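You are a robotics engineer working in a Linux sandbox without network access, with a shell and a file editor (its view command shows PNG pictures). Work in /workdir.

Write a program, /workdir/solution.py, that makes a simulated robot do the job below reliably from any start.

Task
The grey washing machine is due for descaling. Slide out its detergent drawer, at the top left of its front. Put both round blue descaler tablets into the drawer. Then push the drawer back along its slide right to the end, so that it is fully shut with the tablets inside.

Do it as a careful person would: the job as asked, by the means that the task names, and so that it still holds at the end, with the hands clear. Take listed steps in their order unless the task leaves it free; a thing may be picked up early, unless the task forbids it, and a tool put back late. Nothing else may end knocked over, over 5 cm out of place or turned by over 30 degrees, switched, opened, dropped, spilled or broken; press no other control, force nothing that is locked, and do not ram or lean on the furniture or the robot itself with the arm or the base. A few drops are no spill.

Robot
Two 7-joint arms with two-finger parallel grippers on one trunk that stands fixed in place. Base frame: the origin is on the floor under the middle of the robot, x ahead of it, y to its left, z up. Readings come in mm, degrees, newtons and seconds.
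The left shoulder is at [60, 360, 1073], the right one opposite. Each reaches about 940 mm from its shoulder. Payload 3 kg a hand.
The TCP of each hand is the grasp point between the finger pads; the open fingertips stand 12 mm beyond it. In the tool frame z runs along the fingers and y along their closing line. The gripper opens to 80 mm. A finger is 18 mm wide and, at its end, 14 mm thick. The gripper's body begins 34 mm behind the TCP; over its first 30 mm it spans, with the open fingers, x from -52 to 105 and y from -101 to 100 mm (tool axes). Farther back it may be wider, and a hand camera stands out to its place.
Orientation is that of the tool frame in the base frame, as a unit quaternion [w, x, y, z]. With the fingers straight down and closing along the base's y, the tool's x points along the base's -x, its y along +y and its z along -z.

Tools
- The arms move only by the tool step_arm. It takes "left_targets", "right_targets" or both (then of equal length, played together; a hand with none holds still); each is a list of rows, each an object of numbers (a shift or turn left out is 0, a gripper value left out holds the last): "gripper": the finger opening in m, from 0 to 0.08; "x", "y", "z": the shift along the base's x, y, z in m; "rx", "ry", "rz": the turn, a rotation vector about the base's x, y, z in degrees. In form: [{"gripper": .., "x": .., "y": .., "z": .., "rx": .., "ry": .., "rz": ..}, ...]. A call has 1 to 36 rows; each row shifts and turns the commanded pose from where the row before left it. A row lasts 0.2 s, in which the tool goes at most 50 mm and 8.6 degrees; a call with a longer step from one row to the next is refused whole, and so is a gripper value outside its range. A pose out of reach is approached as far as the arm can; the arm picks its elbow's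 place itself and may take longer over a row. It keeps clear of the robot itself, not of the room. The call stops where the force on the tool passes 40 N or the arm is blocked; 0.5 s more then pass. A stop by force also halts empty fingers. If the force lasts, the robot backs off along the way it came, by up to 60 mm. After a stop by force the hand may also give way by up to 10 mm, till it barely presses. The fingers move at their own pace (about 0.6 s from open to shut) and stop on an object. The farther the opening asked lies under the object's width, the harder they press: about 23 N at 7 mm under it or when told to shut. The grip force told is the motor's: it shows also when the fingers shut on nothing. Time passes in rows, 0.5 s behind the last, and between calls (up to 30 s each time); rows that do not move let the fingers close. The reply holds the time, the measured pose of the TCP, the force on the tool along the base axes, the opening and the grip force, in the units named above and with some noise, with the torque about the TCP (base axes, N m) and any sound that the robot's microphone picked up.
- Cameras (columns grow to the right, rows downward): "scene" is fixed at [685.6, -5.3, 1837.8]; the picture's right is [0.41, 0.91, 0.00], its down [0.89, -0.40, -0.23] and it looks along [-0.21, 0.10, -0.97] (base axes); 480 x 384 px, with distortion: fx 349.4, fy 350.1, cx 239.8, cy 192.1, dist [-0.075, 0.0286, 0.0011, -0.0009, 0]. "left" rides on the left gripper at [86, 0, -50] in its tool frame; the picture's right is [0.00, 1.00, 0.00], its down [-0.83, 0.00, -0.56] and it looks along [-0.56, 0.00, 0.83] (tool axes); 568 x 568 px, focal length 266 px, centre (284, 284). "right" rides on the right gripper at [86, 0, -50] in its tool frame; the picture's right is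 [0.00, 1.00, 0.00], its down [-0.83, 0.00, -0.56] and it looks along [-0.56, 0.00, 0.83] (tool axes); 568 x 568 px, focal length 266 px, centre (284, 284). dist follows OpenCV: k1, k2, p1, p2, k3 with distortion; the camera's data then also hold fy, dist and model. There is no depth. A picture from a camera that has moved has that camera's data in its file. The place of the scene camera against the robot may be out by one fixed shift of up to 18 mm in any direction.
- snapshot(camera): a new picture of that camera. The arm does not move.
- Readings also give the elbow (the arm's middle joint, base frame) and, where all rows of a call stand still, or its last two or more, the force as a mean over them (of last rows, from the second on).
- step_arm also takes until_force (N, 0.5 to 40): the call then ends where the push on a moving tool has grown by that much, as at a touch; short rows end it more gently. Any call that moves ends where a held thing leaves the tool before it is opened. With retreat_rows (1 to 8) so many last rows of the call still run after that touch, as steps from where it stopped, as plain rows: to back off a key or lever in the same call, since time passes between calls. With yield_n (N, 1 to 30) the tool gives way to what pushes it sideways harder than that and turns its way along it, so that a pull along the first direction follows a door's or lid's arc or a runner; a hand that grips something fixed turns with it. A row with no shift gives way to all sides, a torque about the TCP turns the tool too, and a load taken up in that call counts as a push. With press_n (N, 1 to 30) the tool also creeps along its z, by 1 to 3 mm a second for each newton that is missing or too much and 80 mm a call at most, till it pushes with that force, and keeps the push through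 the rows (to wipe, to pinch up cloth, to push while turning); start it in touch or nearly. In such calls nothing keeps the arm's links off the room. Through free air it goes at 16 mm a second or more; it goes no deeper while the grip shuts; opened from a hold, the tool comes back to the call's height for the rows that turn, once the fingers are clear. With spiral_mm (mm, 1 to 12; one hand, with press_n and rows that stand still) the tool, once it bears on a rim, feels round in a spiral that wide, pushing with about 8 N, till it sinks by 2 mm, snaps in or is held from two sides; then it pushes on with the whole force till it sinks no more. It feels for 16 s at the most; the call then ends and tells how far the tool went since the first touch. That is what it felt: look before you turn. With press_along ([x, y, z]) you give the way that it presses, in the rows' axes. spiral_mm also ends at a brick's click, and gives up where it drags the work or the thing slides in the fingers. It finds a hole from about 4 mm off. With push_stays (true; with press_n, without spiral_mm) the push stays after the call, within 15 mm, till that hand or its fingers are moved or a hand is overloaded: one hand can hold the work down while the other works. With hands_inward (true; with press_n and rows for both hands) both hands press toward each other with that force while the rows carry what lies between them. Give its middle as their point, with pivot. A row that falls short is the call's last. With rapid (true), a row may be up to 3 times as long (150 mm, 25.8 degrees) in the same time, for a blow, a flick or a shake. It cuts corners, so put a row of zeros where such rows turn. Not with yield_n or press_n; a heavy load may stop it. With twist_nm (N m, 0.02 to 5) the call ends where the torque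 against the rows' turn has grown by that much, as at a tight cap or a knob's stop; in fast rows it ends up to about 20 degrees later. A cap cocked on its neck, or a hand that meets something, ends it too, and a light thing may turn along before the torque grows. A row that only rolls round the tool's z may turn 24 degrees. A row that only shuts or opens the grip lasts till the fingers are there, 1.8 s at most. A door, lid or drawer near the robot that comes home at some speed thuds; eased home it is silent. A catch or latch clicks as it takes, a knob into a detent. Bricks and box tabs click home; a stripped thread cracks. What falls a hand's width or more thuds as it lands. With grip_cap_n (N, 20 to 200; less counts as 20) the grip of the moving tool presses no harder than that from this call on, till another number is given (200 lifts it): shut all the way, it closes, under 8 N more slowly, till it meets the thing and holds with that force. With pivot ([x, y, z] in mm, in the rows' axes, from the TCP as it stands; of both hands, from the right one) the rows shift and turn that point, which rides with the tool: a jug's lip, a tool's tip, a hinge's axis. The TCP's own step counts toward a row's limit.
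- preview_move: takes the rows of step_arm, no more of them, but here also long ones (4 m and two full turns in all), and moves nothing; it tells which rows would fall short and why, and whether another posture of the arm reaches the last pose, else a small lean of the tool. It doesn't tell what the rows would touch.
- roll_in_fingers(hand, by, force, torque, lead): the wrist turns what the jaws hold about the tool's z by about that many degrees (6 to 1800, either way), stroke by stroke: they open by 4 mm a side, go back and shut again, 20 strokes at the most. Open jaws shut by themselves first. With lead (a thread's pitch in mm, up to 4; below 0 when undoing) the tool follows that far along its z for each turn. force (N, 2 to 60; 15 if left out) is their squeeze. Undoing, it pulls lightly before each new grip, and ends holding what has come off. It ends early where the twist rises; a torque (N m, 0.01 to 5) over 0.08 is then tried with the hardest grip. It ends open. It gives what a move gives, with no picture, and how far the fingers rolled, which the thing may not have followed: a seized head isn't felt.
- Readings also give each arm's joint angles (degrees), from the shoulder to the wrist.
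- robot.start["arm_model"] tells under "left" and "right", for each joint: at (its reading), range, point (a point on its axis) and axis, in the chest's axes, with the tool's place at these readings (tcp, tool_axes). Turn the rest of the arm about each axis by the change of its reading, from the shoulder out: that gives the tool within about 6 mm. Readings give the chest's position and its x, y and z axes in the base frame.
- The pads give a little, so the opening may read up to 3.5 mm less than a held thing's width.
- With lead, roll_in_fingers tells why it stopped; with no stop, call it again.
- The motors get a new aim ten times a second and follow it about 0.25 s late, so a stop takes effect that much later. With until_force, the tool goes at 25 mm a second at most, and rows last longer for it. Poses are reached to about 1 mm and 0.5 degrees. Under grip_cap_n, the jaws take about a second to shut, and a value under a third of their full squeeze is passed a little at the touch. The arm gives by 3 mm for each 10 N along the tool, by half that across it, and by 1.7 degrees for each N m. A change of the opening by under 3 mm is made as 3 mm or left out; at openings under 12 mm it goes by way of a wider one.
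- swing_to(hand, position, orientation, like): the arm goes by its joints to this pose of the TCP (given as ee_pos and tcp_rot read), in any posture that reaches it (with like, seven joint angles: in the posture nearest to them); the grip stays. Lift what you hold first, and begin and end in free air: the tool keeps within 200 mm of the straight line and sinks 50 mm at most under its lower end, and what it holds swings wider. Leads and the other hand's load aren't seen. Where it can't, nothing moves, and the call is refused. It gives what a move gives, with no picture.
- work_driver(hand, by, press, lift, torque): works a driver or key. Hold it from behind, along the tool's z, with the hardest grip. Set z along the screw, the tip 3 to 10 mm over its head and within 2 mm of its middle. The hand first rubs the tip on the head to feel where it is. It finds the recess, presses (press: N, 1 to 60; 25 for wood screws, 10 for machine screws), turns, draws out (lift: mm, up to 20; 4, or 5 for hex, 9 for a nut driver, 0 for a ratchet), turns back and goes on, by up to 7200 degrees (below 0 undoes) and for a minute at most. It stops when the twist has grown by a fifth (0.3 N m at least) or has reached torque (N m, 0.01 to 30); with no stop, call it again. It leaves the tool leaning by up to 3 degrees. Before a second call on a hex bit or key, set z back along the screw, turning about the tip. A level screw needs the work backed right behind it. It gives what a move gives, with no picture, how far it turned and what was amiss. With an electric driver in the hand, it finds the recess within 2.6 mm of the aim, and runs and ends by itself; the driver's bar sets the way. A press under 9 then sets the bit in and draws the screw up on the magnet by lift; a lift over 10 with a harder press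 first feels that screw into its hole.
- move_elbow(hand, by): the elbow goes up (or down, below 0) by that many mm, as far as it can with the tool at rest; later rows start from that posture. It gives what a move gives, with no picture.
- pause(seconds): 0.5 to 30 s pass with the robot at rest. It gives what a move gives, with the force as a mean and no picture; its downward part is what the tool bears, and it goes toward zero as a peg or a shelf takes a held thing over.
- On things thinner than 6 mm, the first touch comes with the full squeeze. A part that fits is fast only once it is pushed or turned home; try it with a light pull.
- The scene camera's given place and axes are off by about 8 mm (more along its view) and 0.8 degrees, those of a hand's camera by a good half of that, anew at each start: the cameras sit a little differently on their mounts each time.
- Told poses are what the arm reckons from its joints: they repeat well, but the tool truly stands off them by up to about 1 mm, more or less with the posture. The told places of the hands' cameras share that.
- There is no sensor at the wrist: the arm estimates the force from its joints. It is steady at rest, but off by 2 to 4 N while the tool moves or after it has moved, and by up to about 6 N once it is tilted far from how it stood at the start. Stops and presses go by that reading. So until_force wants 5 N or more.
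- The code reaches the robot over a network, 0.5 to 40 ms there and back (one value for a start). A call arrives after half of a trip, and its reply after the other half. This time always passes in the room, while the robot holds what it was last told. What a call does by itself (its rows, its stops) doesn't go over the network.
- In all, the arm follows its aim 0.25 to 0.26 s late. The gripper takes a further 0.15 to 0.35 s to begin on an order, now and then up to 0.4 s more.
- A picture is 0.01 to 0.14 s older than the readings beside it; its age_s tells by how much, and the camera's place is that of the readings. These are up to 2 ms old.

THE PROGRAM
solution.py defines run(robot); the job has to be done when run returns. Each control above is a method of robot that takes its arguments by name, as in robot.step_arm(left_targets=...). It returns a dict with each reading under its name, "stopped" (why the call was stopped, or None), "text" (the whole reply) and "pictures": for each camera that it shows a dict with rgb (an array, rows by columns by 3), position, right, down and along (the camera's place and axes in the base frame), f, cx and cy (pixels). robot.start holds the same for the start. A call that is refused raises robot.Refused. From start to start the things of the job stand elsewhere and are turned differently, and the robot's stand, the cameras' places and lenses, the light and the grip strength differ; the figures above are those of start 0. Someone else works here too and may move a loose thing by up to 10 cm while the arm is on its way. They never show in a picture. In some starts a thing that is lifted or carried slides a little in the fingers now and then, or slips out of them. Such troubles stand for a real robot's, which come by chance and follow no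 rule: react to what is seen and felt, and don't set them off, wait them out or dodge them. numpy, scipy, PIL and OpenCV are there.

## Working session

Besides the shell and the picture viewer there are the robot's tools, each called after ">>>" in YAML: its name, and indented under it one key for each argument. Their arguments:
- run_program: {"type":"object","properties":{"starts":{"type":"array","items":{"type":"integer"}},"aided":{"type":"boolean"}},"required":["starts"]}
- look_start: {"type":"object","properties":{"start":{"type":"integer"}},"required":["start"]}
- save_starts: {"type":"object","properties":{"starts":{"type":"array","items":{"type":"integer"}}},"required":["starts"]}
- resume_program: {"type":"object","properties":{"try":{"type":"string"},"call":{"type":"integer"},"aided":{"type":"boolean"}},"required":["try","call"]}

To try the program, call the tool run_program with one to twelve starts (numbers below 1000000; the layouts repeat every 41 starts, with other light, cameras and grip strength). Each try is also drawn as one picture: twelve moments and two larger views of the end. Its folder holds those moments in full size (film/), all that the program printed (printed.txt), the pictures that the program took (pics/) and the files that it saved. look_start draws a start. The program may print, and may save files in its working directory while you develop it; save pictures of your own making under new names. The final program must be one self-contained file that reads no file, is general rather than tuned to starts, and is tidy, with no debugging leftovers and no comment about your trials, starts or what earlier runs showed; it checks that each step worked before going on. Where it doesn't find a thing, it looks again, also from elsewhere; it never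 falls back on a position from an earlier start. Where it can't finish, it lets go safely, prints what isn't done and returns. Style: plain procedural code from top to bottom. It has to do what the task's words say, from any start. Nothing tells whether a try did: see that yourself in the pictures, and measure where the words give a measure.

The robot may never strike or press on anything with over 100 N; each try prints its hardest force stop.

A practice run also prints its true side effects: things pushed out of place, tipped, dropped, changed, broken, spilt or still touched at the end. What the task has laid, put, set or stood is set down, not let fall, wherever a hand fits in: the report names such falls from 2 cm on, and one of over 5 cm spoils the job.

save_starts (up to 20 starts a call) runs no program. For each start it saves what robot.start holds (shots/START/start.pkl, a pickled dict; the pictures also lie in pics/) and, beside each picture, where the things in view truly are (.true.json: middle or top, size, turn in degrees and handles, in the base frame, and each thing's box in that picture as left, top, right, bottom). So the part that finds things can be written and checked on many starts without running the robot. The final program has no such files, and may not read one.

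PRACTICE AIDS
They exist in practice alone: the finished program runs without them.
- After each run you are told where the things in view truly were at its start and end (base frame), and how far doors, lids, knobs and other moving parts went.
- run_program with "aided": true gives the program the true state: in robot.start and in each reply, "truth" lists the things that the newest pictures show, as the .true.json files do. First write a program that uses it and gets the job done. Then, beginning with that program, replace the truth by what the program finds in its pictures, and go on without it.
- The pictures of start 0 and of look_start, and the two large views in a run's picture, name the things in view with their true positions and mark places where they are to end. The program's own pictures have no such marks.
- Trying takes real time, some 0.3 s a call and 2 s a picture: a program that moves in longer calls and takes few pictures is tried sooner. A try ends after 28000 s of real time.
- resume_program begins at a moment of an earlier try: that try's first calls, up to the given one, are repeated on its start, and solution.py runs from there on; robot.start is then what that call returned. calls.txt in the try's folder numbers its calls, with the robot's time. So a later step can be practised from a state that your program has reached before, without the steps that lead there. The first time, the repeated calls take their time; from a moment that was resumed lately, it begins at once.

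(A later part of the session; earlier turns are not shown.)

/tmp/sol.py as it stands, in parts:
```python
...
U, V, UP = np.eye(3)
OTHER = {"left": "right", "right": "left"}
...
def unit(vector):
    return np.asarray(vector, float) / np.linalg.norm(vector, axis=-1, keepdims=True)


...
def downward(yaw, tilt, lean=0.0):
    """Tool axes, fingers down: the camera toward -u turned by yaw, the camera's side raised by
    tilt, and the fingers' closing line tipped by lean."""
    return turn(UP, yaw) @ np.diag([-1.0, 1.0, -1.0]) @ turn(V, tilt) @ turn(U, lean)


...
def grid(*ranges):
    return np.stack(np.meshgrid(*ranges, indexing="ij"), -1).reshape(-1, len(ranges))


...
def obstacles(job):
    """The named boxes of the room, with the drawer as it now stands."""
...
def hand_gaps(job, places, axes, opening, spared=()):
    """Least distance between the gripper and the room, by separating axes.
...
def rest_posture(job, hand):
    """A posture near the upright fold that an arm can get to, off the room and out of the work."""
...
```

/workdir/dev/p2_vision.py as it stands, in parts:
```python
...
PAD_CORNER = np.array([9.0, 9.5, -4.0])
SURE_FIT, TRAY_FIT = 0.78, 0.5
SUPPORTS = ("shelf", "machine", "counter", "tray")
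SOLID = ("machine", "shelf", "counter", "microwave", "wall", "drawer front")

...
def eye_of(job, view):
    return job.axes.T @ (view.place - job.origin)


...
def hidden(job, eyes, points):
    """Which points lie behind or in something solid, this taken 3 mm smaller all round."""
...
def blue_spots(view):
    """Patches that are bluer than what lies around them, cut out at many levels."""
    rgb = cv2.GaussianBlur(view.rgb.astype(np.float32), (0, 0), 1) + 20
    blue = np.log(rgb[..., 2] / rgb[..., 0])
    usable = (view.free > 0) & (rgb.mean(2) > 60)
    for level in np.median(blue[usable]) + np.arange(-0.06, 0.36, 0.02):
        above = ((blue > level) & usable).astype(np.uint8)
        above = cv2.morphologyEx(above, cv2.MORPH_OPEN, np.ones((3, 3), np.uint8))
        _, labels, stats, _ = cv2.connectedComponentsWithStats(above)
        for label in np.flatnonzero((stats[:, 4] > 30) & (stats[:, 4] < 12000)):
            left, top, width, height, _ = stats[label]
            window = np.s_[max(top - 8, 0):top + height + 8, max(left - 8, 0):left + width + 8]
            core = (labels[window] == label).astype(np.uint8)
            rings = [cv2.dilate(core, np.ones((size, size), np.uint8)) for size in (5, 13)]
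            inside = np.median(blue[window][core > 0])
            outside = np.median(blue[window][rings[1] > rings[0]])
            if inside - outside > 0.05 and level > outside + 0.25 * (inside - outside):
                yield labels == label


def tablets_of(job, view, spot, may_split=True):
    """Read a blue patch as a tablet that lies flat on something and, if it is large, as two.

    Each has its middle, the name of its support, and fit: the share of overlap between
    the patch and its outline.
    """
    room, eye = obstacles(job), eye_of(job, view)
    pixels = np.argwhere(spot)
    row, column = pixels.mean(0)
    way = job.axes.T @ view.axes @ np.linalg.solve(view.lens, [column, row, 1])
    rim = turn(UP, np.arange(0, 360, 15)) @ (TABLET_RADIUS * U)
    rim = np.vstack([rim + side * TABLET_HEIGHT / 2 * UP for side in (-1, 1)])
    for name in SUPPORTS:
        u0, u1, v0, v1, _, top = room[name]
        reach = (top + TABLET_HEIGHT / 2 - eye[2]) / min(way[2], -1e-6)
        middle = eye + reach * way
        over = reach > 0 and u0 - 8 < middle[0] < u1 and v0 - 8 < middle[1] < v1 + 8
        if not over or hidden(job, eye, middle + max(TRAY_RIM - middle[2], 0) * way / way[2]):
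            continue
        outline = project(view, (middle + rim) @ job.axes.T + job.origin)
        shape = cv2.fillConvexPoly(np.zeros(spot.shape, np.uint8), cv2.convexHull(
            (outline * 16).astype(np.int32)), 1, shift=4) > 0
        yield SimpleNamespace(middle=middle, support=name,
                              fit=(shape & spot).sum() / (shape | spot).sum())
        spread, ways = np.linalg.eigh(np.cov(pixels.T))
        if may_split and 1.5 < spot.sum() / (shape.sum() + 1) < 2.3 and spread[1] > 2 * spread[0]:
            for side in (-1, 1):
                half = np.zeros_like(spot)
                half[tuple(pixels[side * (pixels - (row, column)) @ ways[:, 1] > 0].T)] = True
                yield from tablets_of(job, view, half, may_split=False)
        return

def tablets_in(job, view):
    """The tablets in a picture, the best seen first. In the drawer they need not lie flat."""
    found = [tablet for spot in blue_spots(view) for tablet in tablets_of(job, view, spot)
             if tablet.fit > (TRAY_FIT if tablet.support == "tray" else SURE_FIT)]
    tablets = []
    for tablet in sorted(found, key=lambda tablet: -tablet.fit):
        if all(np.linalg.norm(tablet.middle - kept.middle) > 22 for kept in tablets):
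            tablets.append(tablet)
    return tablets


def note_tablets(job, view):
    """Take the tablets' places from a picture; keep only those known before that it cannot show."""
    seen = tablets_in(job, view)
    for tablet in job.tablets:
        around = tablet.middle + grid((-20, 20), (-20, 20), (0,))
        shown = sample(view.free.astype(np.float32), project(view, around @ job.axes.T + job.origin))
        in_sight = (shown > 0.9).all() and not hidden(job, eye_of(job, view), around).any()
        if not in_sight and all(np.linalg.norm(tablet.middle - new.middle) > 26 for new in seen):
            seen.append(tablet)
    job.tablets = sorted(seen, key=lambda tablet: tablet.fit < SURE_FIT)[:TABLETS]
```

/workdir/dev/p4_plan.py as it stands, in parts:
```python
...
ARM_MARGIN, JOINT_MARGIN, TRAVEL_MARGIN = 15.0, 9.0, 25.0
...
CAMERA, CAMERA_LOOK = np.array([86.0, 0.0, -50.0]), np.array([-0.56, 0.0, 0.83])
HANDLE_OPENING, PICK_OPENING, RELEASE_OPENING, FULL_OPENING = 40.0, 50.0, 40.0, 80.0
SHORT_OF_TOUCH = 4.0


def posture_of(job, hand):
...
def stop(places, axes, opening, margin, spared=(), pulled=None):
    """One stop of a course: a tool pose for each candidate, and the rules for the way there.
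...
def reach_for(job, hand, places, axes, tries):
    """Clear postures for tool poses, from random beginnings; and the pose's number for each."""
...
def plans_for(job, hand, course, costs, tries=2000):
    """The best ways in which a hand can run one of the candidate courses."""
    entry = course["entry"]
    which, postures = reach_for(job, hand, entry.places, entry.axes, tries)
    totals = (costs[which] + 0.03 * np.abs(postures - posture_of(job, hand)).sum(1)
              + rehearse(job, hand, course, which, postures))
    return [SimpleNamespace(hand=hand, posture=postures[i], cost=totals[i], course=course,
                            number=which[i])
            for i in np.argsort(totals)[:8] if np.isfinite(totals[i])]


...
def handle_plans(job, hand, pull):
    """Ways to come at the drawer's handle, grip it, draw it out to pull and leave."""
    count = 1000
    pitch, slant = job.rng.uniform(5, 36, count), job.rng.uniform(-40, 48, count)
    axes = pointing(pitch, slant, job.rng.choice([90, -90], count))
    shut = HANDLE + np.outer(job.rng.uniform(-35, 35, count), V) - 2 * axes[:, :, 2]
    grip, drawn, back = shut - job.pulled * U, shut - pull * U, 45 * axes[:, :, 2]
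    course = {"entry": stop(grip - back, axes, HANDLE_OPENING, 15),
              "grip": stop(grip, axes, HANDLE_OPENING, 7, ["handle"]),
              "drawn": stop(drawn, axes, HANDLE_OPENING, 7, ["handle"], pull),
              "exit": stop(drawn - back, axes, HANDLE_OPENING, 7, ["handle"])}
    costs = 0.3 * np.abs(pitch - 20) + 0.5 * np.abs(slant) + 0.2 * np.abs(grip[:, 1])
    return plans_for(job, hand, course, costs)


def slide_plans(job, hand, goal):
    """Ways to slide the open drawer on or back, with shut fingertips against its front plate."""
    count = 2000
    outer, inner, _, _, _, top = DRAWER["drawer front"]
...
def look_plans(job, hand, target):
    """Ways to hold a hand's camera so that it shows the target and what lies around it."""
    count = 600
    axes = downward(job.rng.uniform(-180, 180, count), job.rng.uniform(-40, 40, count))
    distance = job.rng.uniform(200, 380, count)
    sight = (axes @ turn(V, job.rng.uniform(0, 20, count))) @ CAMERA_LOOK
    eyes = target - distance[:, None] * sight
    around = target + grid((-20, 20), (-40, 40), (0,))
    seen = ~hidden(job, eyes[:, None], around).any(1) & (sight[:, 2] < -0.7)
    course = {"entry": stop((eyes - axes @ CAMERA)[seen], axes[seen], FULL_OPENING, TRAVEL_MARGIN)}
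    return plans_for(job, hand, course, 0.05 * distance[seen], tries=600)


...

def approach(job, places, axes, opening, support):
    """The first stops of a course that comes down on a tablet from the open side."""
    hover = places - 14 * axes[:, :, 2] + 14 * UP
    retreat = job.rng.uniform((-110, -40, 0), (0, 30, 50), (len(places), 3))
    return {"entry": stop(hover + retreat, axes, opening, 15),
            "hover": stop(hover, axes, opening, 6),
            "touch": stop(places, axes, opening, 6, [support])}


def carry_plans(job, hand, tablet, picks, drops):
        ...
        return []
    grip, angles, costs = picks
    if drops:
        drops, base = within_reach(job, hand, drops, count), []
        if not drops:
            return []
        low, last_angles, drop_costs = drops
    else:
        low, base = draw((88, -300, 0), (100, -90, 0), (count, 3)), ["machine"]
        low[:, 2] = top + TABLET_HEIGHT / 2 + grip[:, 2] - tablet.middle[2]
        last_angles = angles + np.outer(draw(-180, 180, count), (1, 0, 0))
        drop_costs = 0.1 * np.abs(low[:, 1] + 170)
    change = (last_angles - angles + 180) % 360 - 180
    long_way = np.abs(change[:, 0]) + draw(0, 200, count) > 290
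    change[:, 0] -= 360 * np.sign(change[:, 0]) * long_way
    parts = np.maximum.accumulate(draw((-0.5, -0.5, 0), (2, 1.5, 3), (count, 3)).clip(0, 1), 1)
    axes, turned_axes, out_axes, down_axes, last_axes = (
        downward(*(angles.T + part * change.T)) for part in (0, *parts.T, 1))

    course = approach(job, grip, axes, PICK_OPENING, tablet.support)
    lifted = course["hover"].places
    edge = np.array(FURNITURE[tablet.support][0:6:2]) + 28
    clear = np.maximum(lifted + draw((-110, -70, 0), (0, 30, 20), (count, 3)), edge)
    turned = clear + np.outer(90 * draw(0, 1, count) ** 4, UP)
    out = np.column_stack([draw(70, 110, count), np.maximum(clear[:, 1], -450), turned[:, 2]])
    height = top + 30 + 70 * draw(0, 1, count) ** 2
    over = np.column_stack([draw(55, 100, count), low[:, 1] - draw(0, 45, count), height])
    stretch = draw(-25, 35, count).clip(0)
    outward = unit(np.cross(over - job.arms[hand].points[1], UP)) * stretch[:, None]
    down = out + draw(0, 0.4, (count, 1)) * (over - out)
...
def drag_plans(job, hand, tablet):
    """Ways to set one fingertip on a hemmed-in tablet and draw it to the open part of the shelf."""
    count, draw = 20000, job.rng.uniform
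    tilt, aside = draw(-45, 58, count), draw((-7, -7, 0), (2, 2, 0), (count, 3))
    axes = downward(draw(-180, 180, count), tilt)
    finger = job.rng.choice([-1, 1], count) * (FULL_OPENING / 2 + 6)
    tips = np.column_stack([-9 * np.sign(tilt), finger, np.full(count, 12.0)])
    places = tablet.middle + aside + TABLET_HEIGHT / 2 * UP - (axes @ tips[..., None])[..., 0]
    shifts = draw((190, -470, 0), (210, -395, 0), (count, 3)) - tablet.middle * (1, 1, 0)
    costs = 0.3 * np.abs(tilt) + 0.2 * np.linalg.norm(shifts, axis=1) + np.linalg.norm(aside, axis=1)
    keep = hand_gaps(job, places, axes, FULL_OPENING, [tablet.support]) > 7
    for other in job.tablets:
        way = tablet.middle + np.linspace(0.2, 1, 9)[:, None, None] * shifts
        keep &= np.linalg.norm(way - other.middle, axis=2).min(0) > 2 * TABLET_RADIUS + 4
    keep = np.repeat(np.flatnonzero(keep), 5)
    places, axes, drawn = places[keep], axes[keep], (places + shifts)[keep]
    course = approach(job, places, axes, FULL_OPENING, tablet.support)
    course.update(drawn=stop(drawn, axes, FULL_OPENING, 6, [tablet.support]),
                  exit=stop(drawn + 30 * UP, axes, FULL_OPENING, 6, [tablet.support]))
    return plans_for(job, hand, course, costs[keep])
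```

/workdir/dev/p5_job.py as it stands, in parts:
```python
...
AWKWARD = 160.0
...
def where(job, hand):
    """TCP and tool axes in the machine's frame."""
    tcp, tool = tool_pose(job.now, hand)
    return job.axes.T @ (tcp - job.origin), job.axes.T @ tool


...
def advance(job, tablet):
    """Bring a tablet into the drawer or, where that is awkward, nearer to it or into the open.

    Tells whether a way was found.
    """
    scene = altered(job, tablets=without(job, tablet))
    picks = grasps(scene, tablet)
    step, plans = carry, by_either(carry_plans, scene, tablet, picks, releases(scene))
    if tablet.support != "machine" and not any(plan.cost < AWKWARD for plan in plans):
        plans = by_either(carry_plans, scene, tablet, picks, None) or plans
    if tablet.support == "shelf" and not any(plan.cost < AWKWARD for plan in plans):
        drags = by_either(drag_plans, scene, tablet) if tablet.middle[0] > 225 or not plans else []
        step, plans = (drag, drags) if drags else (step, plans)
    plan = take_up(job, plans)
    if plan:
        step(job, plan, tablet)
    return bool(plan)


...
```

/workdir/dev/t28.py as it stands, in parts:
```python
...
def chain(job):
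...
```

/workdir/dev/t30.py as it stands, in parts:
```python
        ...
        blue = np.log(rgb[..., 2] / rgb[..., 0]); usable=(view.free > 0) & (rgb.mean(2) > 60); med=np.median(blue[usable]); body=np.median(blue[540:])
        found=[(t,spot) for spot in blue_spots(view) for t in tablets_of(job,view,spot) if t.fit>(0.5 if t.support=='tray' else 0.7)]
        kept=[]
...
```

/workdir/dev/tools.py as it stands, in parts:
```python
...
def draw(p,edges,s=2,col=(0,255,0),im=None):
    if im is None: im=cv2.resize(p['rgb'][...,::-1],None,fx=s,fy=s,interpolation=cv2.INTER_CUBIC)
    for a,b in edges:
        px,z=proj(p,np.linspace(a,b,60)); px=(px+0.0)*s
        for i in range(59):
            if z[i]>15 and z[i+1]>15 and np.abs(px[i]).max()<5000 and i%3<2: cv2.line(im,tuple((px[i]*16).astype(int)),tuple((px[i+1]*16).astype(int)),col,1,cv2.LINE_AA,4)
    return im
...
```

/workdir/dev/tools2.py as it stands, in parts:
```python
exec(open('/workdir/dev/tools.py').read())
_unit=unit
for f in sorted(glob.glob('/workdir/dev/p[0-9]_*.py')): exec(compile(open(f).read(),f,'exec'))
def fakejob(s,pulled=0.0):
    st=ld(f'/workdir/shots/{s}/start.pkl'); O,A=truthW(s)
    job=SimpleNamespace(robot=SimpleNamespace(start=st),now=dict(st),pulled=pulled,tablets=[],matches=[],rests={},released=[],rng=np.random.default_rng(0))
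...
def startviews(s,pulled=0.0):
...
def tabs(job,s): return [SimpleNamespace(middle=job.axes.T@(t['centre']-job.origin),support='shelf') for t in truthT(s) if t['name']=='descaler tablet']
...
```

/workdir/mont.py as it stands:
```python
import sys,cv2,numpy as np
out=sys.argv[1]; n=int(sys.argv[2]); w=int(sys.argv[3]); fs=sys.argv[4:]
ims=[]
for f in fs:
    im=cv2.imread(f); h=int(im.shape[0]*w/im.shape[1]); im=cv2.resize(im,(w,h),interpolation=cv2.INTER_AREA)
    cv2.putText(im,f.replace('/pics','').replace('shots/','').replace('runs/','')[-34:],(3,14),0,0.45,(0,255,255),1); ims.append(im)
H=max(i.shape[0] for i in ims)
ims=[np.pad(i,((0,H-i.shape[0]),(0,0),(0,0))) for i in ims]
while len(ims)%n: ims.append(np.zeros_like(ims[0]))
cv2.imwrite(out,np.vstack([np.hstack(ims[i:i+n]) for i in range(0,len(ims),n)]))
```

```bash
cd /workdir; export OMP_NUM_THREADS=1 OPENBLAS_NUM_THREADS=1; mkdir -p dev/bak5 && cp dev/p[0-9]_*.py dev/bak5/ && python - <<'EOF'
import re
def sub(f,a,b):
    s=open(f).read(); assert s.count(a)==1,(f,a,s.count(a)); open(f,'w').write(s.replace(a,b))
v='dev/p2_vision.py'
sub(v,'''SURE_FIT, TRAY_FIT = 0.78, 0.5
''','''SURE_FIT, TRAY_FIT = 0.78, 0.5
FLAT_SIGHT = 0.25
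''')
sub(v,'''    """Patches that are bluer than what lies around them, cut out at many levels."""
    rgb = cv2.GaussianBlur(view.rgb.astype(np.float32), (0, 0), 1) + 20
    blue = np.log(rgb[..., 2] / rgb[..., 0])
    usable = (view.free > 0) & (rgb.mean(2) > 60)
    for level in np.median(blue[usable]) + np.arange(-0.06, 0.36, 0.02):
''','''    """Patches that are bluer than what lies around them and than the grey gripper, whose body
    fills the picture's last rows. They are cut out at many levels."""
    rgb = cv2.GaussianBlur(view.rgb.astype(np.float32), (0, 0), 1) + 20
    blue = np.log(rgb[..., 2] / rgb[..., 0])
    blue -= np.median(blue[-25:])
    usable = (view.free > 0) & (rgb.mean(2) > 60)
    for level in np.arange(-0.04, 0.34, 0.02):
''')
sub(v,'''            if inside - outside > 0.05 and level > outside + 0.25 * (inside - outside):
                yield labels == label


def tablets_of(job, view, spot, may_split=True):
    """Read a blue patch as a tablet that lies flat on something and, if it is large, as two.

    Each has its middle, the name of its support, and fit: the share of overlap between
    the patch and its outline.
    """
    room, eye = obstacles(job), eye_of(job, view)
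    pixels = np.argwhere(spot)
    row, column = pixels.mean(0)
    way = job.axes.T @ view.axes @ np.linalg.solve(view.lens, [column, row, 1])
''','''            if inside > max(0.06, outside + 0.05) and level > outside + 0.25 * (inside - outside):
                yield labels == label


def with_halves(spot):
    """A patch and, if it has a waist, its parts on both sides of that."""
    outlines, _ = cv2.findContours(spot.astype(np.uint8), cv2.RETR_EXTERNAL, cv2.CHAIN_APPROX_NONE)
    outline = max(outlines, key=len)[:, 0]
    hull = cv2.convexHull(outline)
    dents = np.array([cv2.pointPolygonTest(hull, point.tolist(), True) for point in outline])
    if dents.max() < max(1.5, len(outline) / 80):
        return [spot]
    outline = np.roll(outline, -dents.argmax(), 0)
    facing = outline[len(outline) // 4:-len(outline) // 4] - outline[0]
    across, down = facing[np.linalg.norm(facing, axis=1).argmin()]
    rows, columns = np.indices(spot.shape)
    side = (rows - outline[0, 1]) * across > (columns - outline[0, 0]) * down
    return [part for part in (spot, spot & side, spot & ~side) if part.sum() > 30]


def as_tablet(job, view, spot):
    """Read a blue patch as a tablet that lies flat on something; None if nothing is there.

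    It has its middle, the name of its support, and fit: the share of overlap between
    the patch and its outline.
    """
    room, eye = obstacles(job), eye_of(job, view)
    row, column = np.argwhere(spot).mean(0)
    way = unit(job.axes.T @ view.axes @ np.linalg.solve(view.lens, [column, row, 1]))
    if way[2] > -FLAT_SIGHT:
        return None
''')
sub(v,'''/ min(way[2], -1e-6)''','''/ way[2]''')
s=open(v).read(); a=s.index('        yield SimpleNamespace(middle=middle'); b=s.index('def tablets_in')
s=s[:a]+'''        return SimpleNamespace(middle=middle, support=name,
                               fit=(shape & spot).sum() / (shape | spot).sum())
    return None


'''+s[b:]; open(v,'w').write(s)
sub(v,'''    found = [tablet for spot in blue_spots(view) for tablet in tablets_of(job, view, spot)
             if tablet.fit > (TRAY_FIT if tablet.support == "tray" else SURE_FIT)]
    tablets = []
    for tablet in sorted(found, key=lambda tablet: -tablet.fit):
        if all(np.linalg.norm(tablet.middle - kept.middle) > 22 for kept in tablets):
            tablets.append(tablet)
    return tablets
''','''    found = [as_tablet(job, view, part) for spot in blue_spots(view) for part in with_halves(spot)]
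    tablets = []
    for tablet in sorted(filter(None, found), key=lambda tablet: -tablet.fit):
        if (tablet.fit > (TRAY_FIT if tablet.support == "tray" else SURE_FIT)
                and all(np.linalg.norm(tablet.middle - kept.middle) > 22 for kept in tablets)):
            tablets.append(tablet)
    return tablets


def overlook(job, eyes, middle, steepness):
    """Which eyes look down on a tablet and its surroundings, with at least that sine."""
    around = middle + grid((-18, 18), (-18, 18), (0,))
    return ~hidden(job, eyes[..., None, :], around).any(-1) & (unit(eyes - middle)[..., 2] > steepness)
''')
sub(v,'''        in_sight = (shown > 0.9).all() and not hidden(job, eye_of(job, view), around).any()
''','''        in_sight = (shown > 0.9).all() and overlook(job, eye_of(job, view), tablet.middle, 0.35)
''')
p='dev/p4_plan.py'
sub(p,'''SHORT_OF_TOUCH = 4.0
''','''SHORT_OF_TOUCH = 4.0
OPEN_GROUND = {"shelf": ((190, -470, 0), (210, -395, 0)), "machine": ((88, -300, 0), (100, -90, 0))}
''')
sub(p,'''    entry = course["entry"]
    which, postures = reach_for(job, hand, entry.places, entry.axes, tries)
''','''    entry, usable = course["entry"], np.flatnonzero(np.isfinite(costs))
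    which, postures = reach_for(job, hand, entry.places[usable], entry.axes[usable], tries)
    which = usable[which]
''')
sub(p,'''    around = target + grid((-20, 20), (-40, 40), (0,))
    seen = ~hidden(job, eyes[:, None], around).any(1) & (sight[:, 2] < -0.7)
    course = {"entry": stop((eyes - axes @ CAMERA)[seen], axes[seen], FULL_OPENING, TRAVEL_MARGIN)}
    return plans_for(job, hand, course, 0.05 * distance[seen], tries=600)
''','''    course = {"entry": stop(eyes - axes @ CAMERA, axes, FULL_OPENING, TRAVEL_MARGIN)}
    costs = np.where(overlook(job, eyes, target, steepness), 0.05 * distance, np.inf)
    return plans_for(job, hand, course, costs, tries=600)
'''.replace('steepness','0.7'))
sub(p,'''def approach(job, places, axes, opening, support):
    """The first stops of a course that comes down on a tablet from the open side."""
    hover = places - 14 * axes[:, :, 2] + 14 * UP
    retreat = job.rng.uniform((-110, -40, 0), (0, 30, 50), (len(places), 3))
    return {"entry": stop(hover + retreat, axes, opening, 15),
            "hover": stop(hover, axes, opening, 6),
            "touch": stop(places, axes, opening, 6, [support])}
''','''def approach(job, places, axes, opening, tablet):
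    """The first stops of a course that comes down on a tablet from the open side, and their costs.

    Where the hand hovers, its camera has to look down on the tablet.
    """
    back, rise = 14 + 70 * job.rng.uniform(0, 1, (2, len(places))) ** 2
    hover = places - back[:, None] * axes[:, :, 2] + np.outer(rise, UP)
    retreat = job.rng.uniform((-110, -40, 0), (0, 30, 40), (len(places), 3))
    course = {"entry": stop(hover + retreat, axes, opening, 15),
              "hover": stop(hover, axes, opening, 6),
              "touch": stop(places, axes, opening, 6, [tablet.support])}
    seen = overlook(job, hover + axes @ CAMERA, tablet.middle, 0.48)
    return course, np.where(seen, 0.1 * (back + rise), np.inf)
''')
sub(p,'''        low, base = draw((88, -300, 0), (100, -90, 0), (count, 3)), ["machine"]
''','''        low, base = draw(*OPEN_GROUND["machine"], (count, 3)), ["machine"]
''')
sub(p,'''        drop_costs = 0.1 * np.abs(low[:, 1] + 170)
''','''        drop_costs = 0.1 * np.abs(low[:, 1] + 170)
        for other in job.tablets:
            drop_costs += np.maximum(90 - np.linalg.norm(low - other.middle, axis=1), 0)
''')
sub(p,'''    course = approach(job, grip, axes, PICK_OPENING, tablet.support)
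    lifted = course["hover"].places
''','''    course, approach_costs = approach(job, grip, axes, PICK_OPENING, tablet)
    lifted = grip - 14 * axes[:, :, 2] + 14 * UP
''')
sub(p,'''    return plans_for(job, hand, course, costs)


def drag_plans(job, hand, tablet):
    """Ways to set one fingertip on a hemmed-in tablet and draw it to the open part of the shelf."""
''','''    return plans_for(job, hand, course, costs + approach_costs)


def drag_plans(job, hand, tablet):
    """Ways to set one fingertip on a hemmed-in tablet and draw it into the open."""
''')
sub(p,'''draw((190, -470, 0), (210, -395, 0), (count, 3)) - tablet''','''draw(*OPEN_GROUND[tablet.support], (count, 3)) - tablet''')
sub(p,'''    course = approach(job, places, axes, FULL_OPENING, tablet.support)
''','''    course, approach_costs = approach(job, places, axes, FULL_OPENING, tablet)
''')
sub(p,'''course, costs[keep])''','''course, costs[keep] + approach_costs)''')
j='dev/p5_job.py'
sub(j,'''    if tablet.support == "shelf" and not any(plan.cost < AWKWARD for plan in plans):
''','''    if tablet.support in OPEN_GROUND and not any(plan.cost < AWKWARD for plan in plans):
''')
EOF
sed -i 's/for t in tablets_of(job,view,spot) if t.fit/for t in [as_tablet(job,view,spot)] if t and t.fit/; s/for spot in blue_spots(view) for t/for s0 in blue_spots(view) for spot in with_halves(s0) for t/' dev/t30.py; cp /tmp/rows.pkl /tmp/rows_old.pkl; time python dev/t30.py runs/022_* runs/016_* runs/014_* runs/013_* | head -16; python - <<'EOF'
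import pickle,numpy as np
np.set_printoptions(precision=0,suppress=True)
a=pickle.load(open('/tmp/rows_old.pkl','rb')); b=pickle.load(open('/tmp/rows.pkl','rb'))
ok=lambda r:r[3]>(0.5 if r[1]=='tray' else 0.78)
for n,(x,y) in (('lost',(a,b)),('new',(b,a))):
    for r in x:
        if ok(r) and not any(q[0]==r[0] and ok(q) and np.linalg.norm(q[2]-r[2])<5 for q in y): print(n,'%s %s %s fit %.2f med %.2f out %.2f body %.2f el %.2f n %d br %d'%r)
EOF
cat dev/t29.py
```

```text
199
022_start100/pics/070_right.png shelf [ 227. -428.] fit 0.97 med 0.12 out 0.14 body 0.14 el 0.71 n 5386 br 175
013_start11/pics/097_left.png shelf [ 218. -536.] fit 0.94 med 0.13 out 0.10 body 0.13 el 0.73 n 1491 br 173
016_start82/pics/108_right.png tray [-76.  27.] fit 0.66 med 0.13 out 0.13 body 0.11 el 0.53 n 234 br 120
016_start61/pics/050_right.png shelf [ 180. -533.] fit 0.94 med 0.14 out 0.09 body 0.10 el 0.94 n 2358 br 234
016_start74/pics/045_right.png shelf [ 239. -343.] fit 0.90 med 0.15 out 0.18 body 0.17 el 0.38 n 3191 br 103
016_start74/pics/063_left.png shelf [ 186. -407.] fit 0.82 med 0.16 out 0.12 body 0.15 el 0.26 n 3535 br 161
014_start41/pics/078_left.png shelf [ 254. -412.] fit 0.91 med 0.16 out 0.18 body 0.16 el 0.99 n 4306 br 105
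016_start82/pics/056_left.png shelf [ 254. -412.] fit 0.93 med 0.16 out 0.18 body 0.19 el 0.99 n 3605 br 86
016_start43/pics/097_left.png shelf [ 203. -436.] fit 0.90 med 0.16 out 0.15 body 0.16 el 0.56 n 3968 br 123
022_start109/pics/035_left.png shelf [ 239. -517.] fit 0.94 med 0.17 out 0.12 body 0.17 el 0.62 n 876 br 166
016_start48/pics/091_right.png shelf [ 193. -440.] fit 0.97 med 0.17 out 0.12 body 0.11 el 0.74 n 3515 br 180
022_start106/pics/073_left.png shelf [ 187. -494.] fit 0.95 med 0.17 out 0.12 body 0.16 el 0.71 n 1355 br 190
022_start109/pics/244_left.png machine [ 104. -252.] fit 0.85 med 0.17 out 0.21 body 0.18 el 0.83 n 838 br 99
022_start101/pics/080_left.png shelf [ 204. -303.] fit 0.85 med 0.17 out 0.17 body 0.19 el 0.94 n 3498 br 83
016_start43/pics/081_right.png shelf [ 278. -426.] fit 0.93 med 0.17 out 0.16 body 0.19 el 0.57 n 4504 br 154
lost 022_start109/pics/133_left.png counter [ 104. -558.] fit 0.86 med 0.05 out 0.12 body 0.04 el 0.73 n 3394 br 209
lost 022_start109/pics/133_left.png counter [ 104. -598.] fit 0.85 med 0.05 out 0.12 body 0.04 el 0.67 n 3088 br 211
lost 022_start109/pics/313_left.png counter [ 104. -581.] fit 0.84 med 0.04 out 0.11 body 0.04 el 0.70 n 2331 br 207
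lost 016_start48/pics/061_left.png shelf [ 185. -437.] fit 0.83 med 0.20 out 0.16 body 0.21 el 0.11 n 2018 br 134
lost 016_start48/pics/061_left.png shelf [ 166. -355.] fit 0.81 med 0.19 out 0.16 body 0.20 el 0.16 n 2995 br 116
lost 016_start61/pics/176_right.png tray [-79.   9.] fit 0.50 med 0.10 out 0.07 body 0.06 el 0.58 n 130 br 159
lost 016_start74/pics/010_left.png tray [107. -56.] fit 0.51 med 0.03 out 0.06 body -0.03 el 0.28 n 760 br 122
lost 016_start74/pics/063_left.png shelf [ 215. -510.] fit 0.84 med 0.16 out 0.12 body 0.16 el 0.17 n 3212 br 158
lost 014_start41/pics/119_left.png tray [-69.  10.] fit 0.67 med 0.23 out 0.18 body 0.21 el 0.96 n 1063 br 125
lost 014_start41/pics/128_right.png tray [-75.  24.] fit 0.58 med 0.19 out 0.15 body 0.17 el 0.55 n 486 br 168
lost 014_start49/pics/051_left.png shelf [ 261. -420.] fit 0.80 med 0.19 out 0.16 body 0.19 el 0.22 n 1191 br 86
lost 014_start49/pics/113_left.png shelf [ 195. -406.] fit 0.84 med 0.18 out 0.16 body 0.18 el 0.24 n 3517 br 128
lost 013_start11/pics/029_left.png shelf [ 218. -528.] fit 0.80 med 0.20 out 0.16 body 0.20 el 0.14 n 1590 br 162
lost 013_start11/pics/071_left.png machine [  97. -175.] fit 0.80 med 0.22 out 0.19 body 0.22 el 0.21 n 3058 br 91
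new 022_start105/pics/033_left.png shelf [ 195. -489.] fit 0.78 med 0.19 out 0.15 body 0.18 el 0.38 n 3927 br 163
new 022_start109/pics/211_left.png machine [  97. -252.] fit 0.84 med 0.21 out 0.15 body 0.21 el 0.40 n 3525 br 87
new 022_start109/pics/211_left.png machine [ 143. -273.] fit 0.83 med 0.20 out 0.18 body 0.20 el 0.30 n 1866 br 82
new 022_start109/pics/229_left.png machine [ 146. -272.] fit 0.92 med 0.21 out 0.20 body 0.20 el 0.41 n 2213 br 90
new 022_start109/pics/229_left.png machine [  99. -251.] fit 0.91 med 0.22 out 0.18 body 0.21 el 0.56 n 3917 br 111
new 014_start41/pics/119_left.png tray [-59.  13.] fit 0.82 med 0.22 out 0.16 body 0.20 el 0.95 n 801 br 157
new 014_start41/pics/119_left.png tray [-81.   7.] fit 0.58 med 0.24 out 0.21 body 0.23 el 0.97 n 566 br 75
new 014_start41/pics/128_right.png tray [-67.  26.] fit 0.82 med 0.18 out 0.14 body 0.17 el 0.55 n 464 br 190
exec(open('dev/tools2.py').read())
import sys
np.set_printoptions(precision=0,suppress=True,linewidth=200)
class Again(Exception): pass
def boom(*a,**k): raise Again()
command=boom
_bo=best_origin; last=[]
def best_origin(*a): r=_bo(*a); last.append(r); return r
for s in range(int(sys.argv[1]),int(sys.argv[2])):
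    st=ld(f'/workdir/shots/{s}/start.pkl'); O,A=truthW(s)
    job = SimpleNamespace(robot=SimpleNamespace(start=st), now=dict(st), rng=np.random.default_rng(0), pulled=0.0, tablets=[], released=[], rests={})
    try: find_machine(job)
    except Again: print(s,s%41,'NOT FOUND',last[-1][:2],last[-1][2]-O); continue
    T=tabs(job,s); err=[min(np.linalg.norm(t.middle-x.middle) for x in T) for t in job.tablets]
    dy=job.yaw-np.degrees(np.arctan2(A[1,0],A[0,0]))
    cl=[clearance(job,h,posture_of(job,h),posture_of(job,OTHER[h]))[0] for h in OTHER]
    stay=[h for h in OTHER if np.allclose(job.rests[h],posture_of(job,h))]
    print(s,s%41,job.axes.T@(job.origin-O),f'{dy:.1f} sc{last[-1][0]:.0f}/{last[-1][1]:.0f}',np.array(err),np.array(cl),stay or '',flush=True)
real	0m28.519s
user	0m28.975s
sys	0m2.766s
```

```bash
cd /workdir; python mont.py v/m41.png 2 568 runs/014_start41/pics/{119_left,128_right}.png; grep -n "note_tablets" runs/014_start41/trace.txt | tail -8; grep -n "def with_halves" -A16 dev/p2_vision.py
```

```text
132:def with_halves(spot):
133-    """A patch and, if it has a waist, its parts on both sides of that."""
134-    outlines, _ = cv2.findContours(spot.astype(np.uint8), cv2.RETR_EXTERNAL, cv2.CHAIN_APPROX_NONE)
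135-    outline = max(outlines, key=len)[:, 0]
136-    hull = cv2.convexHull(outline)
137-    dents = np.array([cv2.pointPolygonTest(hull, point.tolist(), True) for point in outline])
138-    if dents.max() < max(1.5, len(outline) / 80):
139-        return [spot]
140-    outline = np.roll(outline, -dents.argmax(), 0)
141-    facing = outline[len(outline) // 4:-len(outline) // 4] - outline[0]
142-    across, down = facing[np.linalg.norm(facing, axis=1).argmin()]
143-    rows, columns = np.indices(spot.shape)
144-    side = (rows - outline[0, 1]) * across > (columns - outline[0, 0]) * down
145-    return [part for part in (spot, spot & side, spot & ~side) if part.sum() > 30]
146-
147-
148-def as_tablet(job, view, spot):grep: runs/014_start41/trace.txt: No such file or directory
```

View /workdir/v/m41.png

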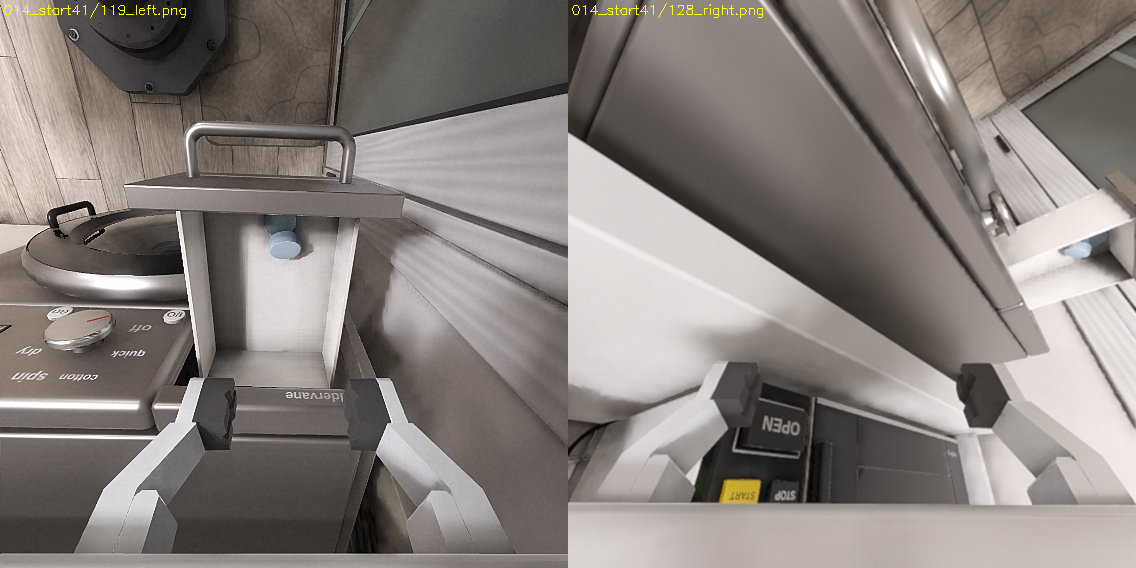

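```bash
cd /workdir; export OMP_NUM_THREADS=1 OPENBLAS_NUM_THREADS=1; (timeout 560 python dev/t29.py 1000 1080 > /tmp/a.txt 2>&1 &  timeout 560 python dev/t29.py 0 41 > /tmp/b.txt 2>&1; wait); python - <<'EOF'
import re
n=0;worst=0
for f in('/tmp/a.txt','/tmp/b.txt'):
    for l in open(f):
        n+=1
        m=re.findall(r'\[([^\]]*)\]',l)
        try: e=[float(x) for x in m[1].split()]
        except Exception: print(l.strip()); continue
        worst=max([worst]+e)
        if len(e)!=2 or max(e)>8: print(l.strip())
print(n,worst)
EOF
```

```text
2 2 [-4.  2.  0.] 0.0 sc276/117 [10.  7.] [53. 66.]
30 30 [1. 1. 0.] -0.5 sc158/33 [2.] [91.  6.]
121 10.0
```

```bash
cd /workdir; export OMP_NUM_THREADS=1 OPENBLAS_NUM_THREADS=1; python mont.py v/m30.png 2 568 shots/30/pics/*left.png shots/30/pics/*right.png; cat > /tmp/t.py <<'EOF'
exec(open('dev/tools2.py').read())
np.set_printoptions(precision=0,suppress=True)
job,vs=startviews(30)
print([t.middle for t in tabs(job,30)])
for c in('left','right'):
    view=vs[c]
    for s0 in blue_spots(view):
        for s in with_halves(s0):
            t=as_tablet(job,view,s)
            if t: print(c,t.middle,round(t.fit,2),s.sum())
EOF
python /tmp/t.py
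```

```text
[array([ 216., -366.,  966.]), array([ 194., -514.,  966.])]
right [ 198. -509.  966.] 0.6 890
right [ 215. -368.  966.] 0.96 937
right [ 198. -509.  966.] 0.57 849
right [ 215. -368.  966.] 0.97 884
right [ 198. -509.  966.] 0.55 814
right [ 215. -368.  966.] 0.93 840
right [ 198. -509.  966.] 0.53 781
right [ 216. -368.  966.] 0.87 789
right [ 197. -509.  966.] 0.51 743
right [ 216. -368.  966.] 0.79 716
right [ 196. -508.  966.] 0.41 600
right [ 195. -507.  966.] 0.37 542
right [ 202. -519.  966.] 0.05 58
right [ 216. -366.  966.] 0.55 494
right [ 222. -374.  966.] 0.09 81
right [ 215. -364.  966.] 0.46 413
right [ 192. -502.  966.] 0.1 152
right [ 196. -501.  966.] 0.05 81
right [ 188. -502.  966.] 0.05 71
right [ 195. -501.  966.] 0.02 38
```

View /workdir/v/m30.png

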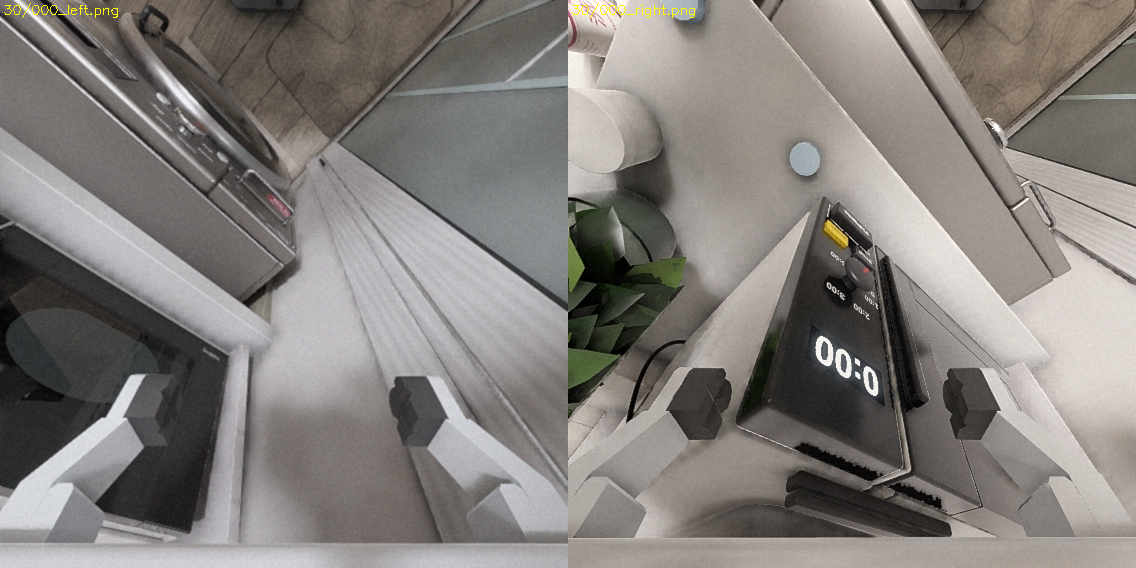

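```bash
cd /workdir; export OMP_NUM_THREADS=1 OPENBLAS_NUM_THREADS=1; cat > dev/t31.py <<'EOF'
import sys; argv=sys.argv[1:]
__name__='x'; exec(open('dev/t28.py').read())
for n in range(int(argv[0]),int(argv[1]),int(argv[2])):
    s=n%41; rng=np.random.default_rng(n); job=fakejob(s,158); job.rests={h:rest_posture(job,h) for h in OTHER}; job.rng=rng
    m=np.array([rng.choice([55,130,150,165,180,195]),rng.uniform(-350,-60),871.5])
    job.tablets=[SimpleNamespace(middle=m,support='machine'),SimpleNamespace(middle=np.array([-65,10,737.5]),support='tray')]; t0=time.time()
    print(n,s,m[:2],chain(job),f'{time.time()-t0:.0f}s',flush=True)
EOF
(timeout 570 python dev/t28.py 0 41 1 > /tmp/a.txt 2>&1 &  timeout 570 python dev/t31.py 0 41 1 > /tmp/b.txt 2>&1; wait); cat /tmp/a.txt /tmp/b.txt
```

```text
0 0 [ 219. -511.] -> [ 213. -459.] [ 254. -412.]  dropl127/z765 relayl113 dropl131/z765 OK 63s
1 1 [ 185. -412.] -> [ 239. -430.] [ 247. -501.]  dropr138/z768 relayr83 dropr138/z766 OK 45s
2 2 [ 180. -478.] -> [ 240. -456.] [ 277. -427.]  relayr76 dropl106/z765 relayr147 dropl114/z765 OK 82s
3 3 [ 250. -472.] -> [ 258. -383.] [ 191. -362.]  dropr148/z768 dragr25 dropr144/z766 OK 39s
4 4 [ 247. -508.] -> [ 182. -445.] [ 202. -375.]  dropr111/z765 dropl151/z769 OK 26s
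5 5 [ 240. -457.] -> [ 267. -528.] [ 260. -395.]  dragr22 dropr111/z765 relayr116 dropl146/z770 OK 60s
6 6 [ 264. -421.] -> [ 226. -364.] [ 192. -513.]  dropl137/z765 relayl117 dropl121/z766 OK 51s
7 7 [ 192. -441.] -> [ 263. -495.] [ 175. -355.]  relayl104 dropr115/z766 dragr40 relayr109 dropl118/z766 OK 86s
8 8 [ 267. -417.] -> [ 333. -422.] [ 257. -354.]  dragr61 dropl154/z767 none[ 333. -422.] none[ 333. -422.] none[ 333. -422.] none[ 333. -422.] none[ 333. -422.] none[ 333. -422.] FAILED 15s
9 9 [ 177. -401.] -> [ 192. -485.] [ 233. -496.]  dropr127/z767 relayl82 dropr142/z766 OK 62s
10 10 [ 253. -472.] -> [ 212. -405.] [ 275. -401.]  dropl133/z765 dragr30 dropl120/z766 OK 17s
0 0 [ 195. -272.]  none[ 195. -272.] none[ 195. -272.] none[ 195. -272.] none[ 195. -272.] none[ 195. -272.] none[ 195. -272.] FAILED 5s
1 1 [150. -74.]  dropr193/z768 OK 11s
2 2 [ 195. -263.]  none[ 195. -263.] none[ 195. -263.] none[ 195. -263.] none[ 195. -263.] none[ 195. -263.] none[ 195. -263.] FAILED 6s
3 3 [ 180. -281.]  none[ 180. -281.] none[ 180. -281.] none[ 180. -281.] none[ 180. -281.] none[ 180. -281.] none[ 180. -281.] FAILED 5s
4 4 [ 180. -202.]  none[ 180. -202.] none[ 180. -202.] none[ 180. -202.] none[ 180. -202.] none[ 180. -202.] none[ 180. -202.] FAILED 4s
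5 5 [ 180. -116.]  none[ 180. -116.] none[ 180. -116.] none[ 180. -116.] none[ 180. -116.] none[ 180. -116.] none[ 180. -116.] FAILED 5s
6 6 [ 150. -250.]  dropr198/z767 OK 10s
7 7 [195. -90.]  none[195. -90.] none[195. -90.] none[195. -90.] none[195. -90.] none[195. -90.] none[195. -90.] FAILED 4s
8 8 [180. -64.]  none[180. -64.] none[180. -64.] none[180. -64.] none[180. -64.] none[180. -64.] none[180. -64.] FAILED 5s
9 9 [ 150. -267.]  dropr211/z778 OK 10s
10 10 [ 180. -290.]  none[ 180. -290.] none[ 180. -290.] none[ 180. -290.] none[ 180. -290.] none[ 180. -290.] none[ 180. -290.] FAILED 6s
11 11 [  55. -205.]  dropl176/z778 OK 7s
12 12 [165. -75.]  dragl81 dropl134/z766 OK 32s
13 13 [ 195. -102.]  none[ 195. -102.] none[ 195. -102.] none[ 195. -102.] none[ 195. -102.] none[ 195. -102.] none[ 195. -102.] FAILED 4s
14 14 [  55. -245.]  dropl142/z766 OK 17s
15 15 [ 195. -113.]  none[ 195. -113.] none[ 195. -113.] none[ 195. -113.] none[ 195. -113.] none[ 195. -113.] none[ 195. -113.] FAILED 4s
16 16 [ 165. -225.]  dragl78 dropl141/z764 OK 19s
17 17 [ 180. -303.]  none[ 180. -303.] none[ 180. -303.] none[ 180. -303.] none[ 180. -303.] none[ 180. -303.] none[ 180. -303.] FAILED 6s
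18 18 [ 195. -142.]  none[ 195. -142.] none[ 195. -142.] none[ 195. -142.] none[ 195. -142.] none[ 195. -142.] none[ 195. -142.] FAILED 5s
19 19 [165. -81.]  dragr78 dropr142/z767 OK 31s
20 20 [ 195. -216.]  none[ 195. -216.] none[ 195. -216.] none[ 195. -216.] none[ 195. -216.] none[ 195. -216.] none[ 195. -216.] FAILED 5s
21 21 [ 130. -174.]  dropl233/z783 OK 7s
22 22 [ 180. -292.]  none[ 180. -292.] none[ 180. -292.] none[ 180. -292.] none[ 180. -292.] none[ 180. -292.] none[ 180. -292.] FAILED 6s
23 23 [  55. -164.]  dropl135/z769 OK 11s
24 24 [ 150. -232.]  dropl230/z769 OK 5s
25 25 [ 165. -350.]  dragl94 dropl150/z766 OK 26s
26 26 [ 195. -282.]  none[ 195. -282.] none[ 195. -282.] none[ 195. -282.] none[ 195. -282.] none[ 195. -282.] none[ 195. -282.] FAILED 5s
27 27 [  55. -259.]  dropl188/z779 OK 8s
28 28 [165. -93.]  dragl87 dropl130/z765 OK 27s
29 29 [ 195. -203.]  none[ 195. -203.] none[ 195. -203.] none[ 195. -203.] none[ 195. -203.] none[ 195. -203.] none[ 195. -203.] FAILED 4s
30 30 [  55. -226.]  dropr129/z767 OK 16s
31 31 [ 165. -330.]  dragl94 dropl145/z766 OK 18s
32 32 [ 195. -184.]  none[ 195. -184.] none[ 195. -184.] none[ 195. -184.] none[ 195. -184.] none[ 195. -184.] none[ 195. -184.] FAILED 4s
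33 33 [ 195. -185.]  none[ 195. -185.] none[ 195. -185.] none[ 195. -185.] none[ 195. -185.] none[ 195. -185.] none[ 195. -185.] FAILED 4s
34 34 [ 55. -97.]  dropl129/z766 OK 19s
35 35 [  55. -217.]  dropl293/z784 OK 6s
36 36 [ 150. -235.]  dropl186/z765 OK 9s
37 37 [  55. -158.]  dropl126/z766 OK 16s
38 38 [ 130. -278.]  dropl165/z766 OK 12s
39 39 [ 195. -194.]  none[ 195. -194.] none[ 195. -194.] none[ 195. -194.] none[ 195. -194.] none[ 195. -194.] none[ 195. -194.] FAILED 4s
40 40 [ 165. -149.]  dragr82 dropr143/z766 OK 27s
```

```bash
cd /workdir; export OMP_NUM_THREADS=1 OPENBLAS_NUM_THREADS=1; cat > /tmp/t.py <<'EOF'
exec(open('dev/tools2.py').read())
job=fakejob(8,158); draw=job.rng.uniform
def feas(m,opening,maxlean):
    count=20000
    tilt,aside=draw(-45,58,count),draw((-9,-9,0),(2,2,0),(count,3)); lean=draw(-maxlean,maxlean,count)
    axes=downward(draw(-180,180,count),tilt,lean)
    if opening: 
        side=job.rng.choice([-1,1],count); finger=side*(opening/2+6)
    else: finger=-12*np.sign(axes[:,2,1])*(np.abs(lean)>3)
    tips=np.column_stack([-9*np.sign(tilt),finger,np.full(count,12.0)])
    places=m+aside+6.5*UP-(axes@tips[...,None])[...,0]
    return (hand_gaps(job,places,axes,opening,['shelf'])>7).sum()
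for v in (-350,-370,-390,-410,-430,-450):
    print(v,' | '.join(' '.join(f'{feas(np.array([u,v,966.5]),o,l):3d}' for o,l in((80,0),(0,28))) for u in (290,305,320,335,350,365)),flush=True)
EOF
time python /tmp/t.py; python - <<'EOF'
exec(open('dev/tools2.py').read())
np.set_printoptions(precision=0,suppress=True)
P=np.array([t.middle[:2] for s in range(41) for t in tabs(fakejob(s),s)]); print(P.min(0),P.max(0), (P[:,0]>240).mean())
EOF
grep -h "descaler" runs/0{13,14,16,22}_*/*.txt | head -5; ls runs/022_start100
```

```text
-350   3   0 |   0   0 |   0   0 |   0   0 |   0   0 |   0   0
-370  39   1 |  23   0 |   9   0 |   0   0 |   0   0 |   0   0
-390 367   9 | 163   4 |  45   0 |   1   0 |   0   0 |   0   0
-410 614  37 | 267   6 |  54   0 |   0   0 |   0   0 |   0   0
-430 720 206 | 280  38 |  86   2 |   3   0 |   0   0 |   0   0
-450 854 424 | 360  69 |  91   3 |  15   0 |   0   0 |   0   0
[ 171. -535.] [ 288. -348.] 0.36585365853658536
calls.txt
film
film.png
log.pkl
pics
printed.txt
solution.py
trace.txt
real	0m18.890s
user	0m18.073s
sys	0m0.808s
```

```bash
cd /workdir; for s in 100 101 103 104 105 106 107; do echo == $s; grep -E " slid |drawer_in" runs/022_start$s/trace.txt | tail -7 | cut -c1-230; done
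```

```text
== 100
  [drawer_in 0.0s] seen 155.0 believed 161.1
74 step_ r slid [  7.4  12.6 818.7] F[-0.6  0.1  1.1] g0.0/30 arm29 j28  
75 step_ r slid [ 18.5  12.6 819.1] F[-4.4 -2.8  0. ] g0.0/30 arm33 j28 stopped in row 22 (right hand): the force on the tool changed by as much as was asked; the commanded pose now lies on the row's line, as far along as the tool
  [drawer_in 0.0s] seen 29.0 believed 0.0
83 step_ r slid [  1.8  -1.9 819.7] F[0.2 0.4 0.1] g0.0/29 arm77 j36  
84 step_ r slid [ 15.8  -1.3 820.4] F[-8.7 -3.3  0.5] g0.0/30 arm67 j35 stopped in row 27 (right hand): the force on the tool changed by as much as was asked; the commanded pose now lies on the row's line, as far along as the tool
  [drawer_in 0.0s] seen -3.0 believed 0.0
== 101
  [drawer_in 0.0s] seen None believed 160.0
111 step_ r slid [  4.7   9.8 820.3] F[-0.4  2.8  3.2] g0.0/15 arm26 j25  
112 step_ r slid [ 18.1  10.2 820.5] F[-4.7 -1.   3.2] g0.0/15 arm29 j25 stopped in row 30 (right hand): the force on the tool changed by as much as was asked; the commanded pose now lies on the row's line, as far along as the too
  [drawer_in 0.0s] seen -3.0 believed 0.0
== 103
  [drawer_in 0.0s] seen None believed 157.8
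139 step_ l slid [  6.   14.7 816.6] F[-2.   1.3  0.3] g0.0/32 arm9 j23  
140 step_ l slid [ 18.2  14.3 816.8] F[-5.5 -3.4 -0.7] g0.4/2 arm11 j18 stopped in row 16 (left hand): the force on the tool passed its limit at 40 N (the readings are from after the stop); the commanded pose is now the measured o
  [drawer_in 0.0s] seen -1.0 believed 0.0
== 104
  [drawer_in 0.0s] seen None believed 159.5
103 step_ r slid [  2.1   3.8 822.4] F[-0.3  0.1 -1.4] g0.0/23 arm62 j33  
104 step_ r slid [ 18.9   3.8 821.9] F[-5.9 -1.4 -0.3] g0.0/22 arm62 j32 stopped in row 30 (right hand): the force on the tool changed by as much as was asked; the commanded pose now lies on the row's line, as far along as the too
  [drawer_in 0.0s] seen -3.0 believed 0.0
== 105
  [drawer_in 0.0s] seen None believed 157.3
69 step_ l slid [  7.7  -4.2 817.6] F[-2.   0.   0.9] g0.0/24 arm39 j46  
70 step_ l slid [ 17.2  -4.2 818.3] F[-5.4 -2.   1.3] g0.0/24 arm45 j45 stopped in row 18 (left hand): the force on the tool changed by as much as was asked; the commanded pose now lies on the row's line, as far along as the tool 
  [drawer_in 0.0s] seen None believed 0.0
== 106
  [drawer_in 0.0s] seen None believed 157.7
83 step_ l slid [  4.2  -4.8 818.3] F[0.6 2.2 1.7] g0.0/16 arm28 j46  
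84 step_ l slid [ 15.9  -3.6 818.3] F[-1.8 -0.9  0.7] g0.0/16 arm32 j45 stopped in row 20 (left hand): the force on the tool changed by as much as was asked; the commanded pose now lies on the row's line, as far along as the tool 
  [drawer_in 0.0s] seen None believed 0.0
== 107
  [drawer_in 0.0s] seen None believed 159.2
89 step_ r slid [  4.    1.4 819.1] F[-2.6 -0.1 -1.4] g0.0/18 arm28 j39  
90 step_ r slid [ 13.1   1.4 819.6] F[-7.5 -3.2 -1.6] g0.0/18 arm32 j39 stopped in row 25 (right hand): the force on the tool changed by as much as was asked; the commanded pose now lies on the row's line, as far along as the tool
  [drawer_in 0.0s] seen 2.0 believed 0.0
```

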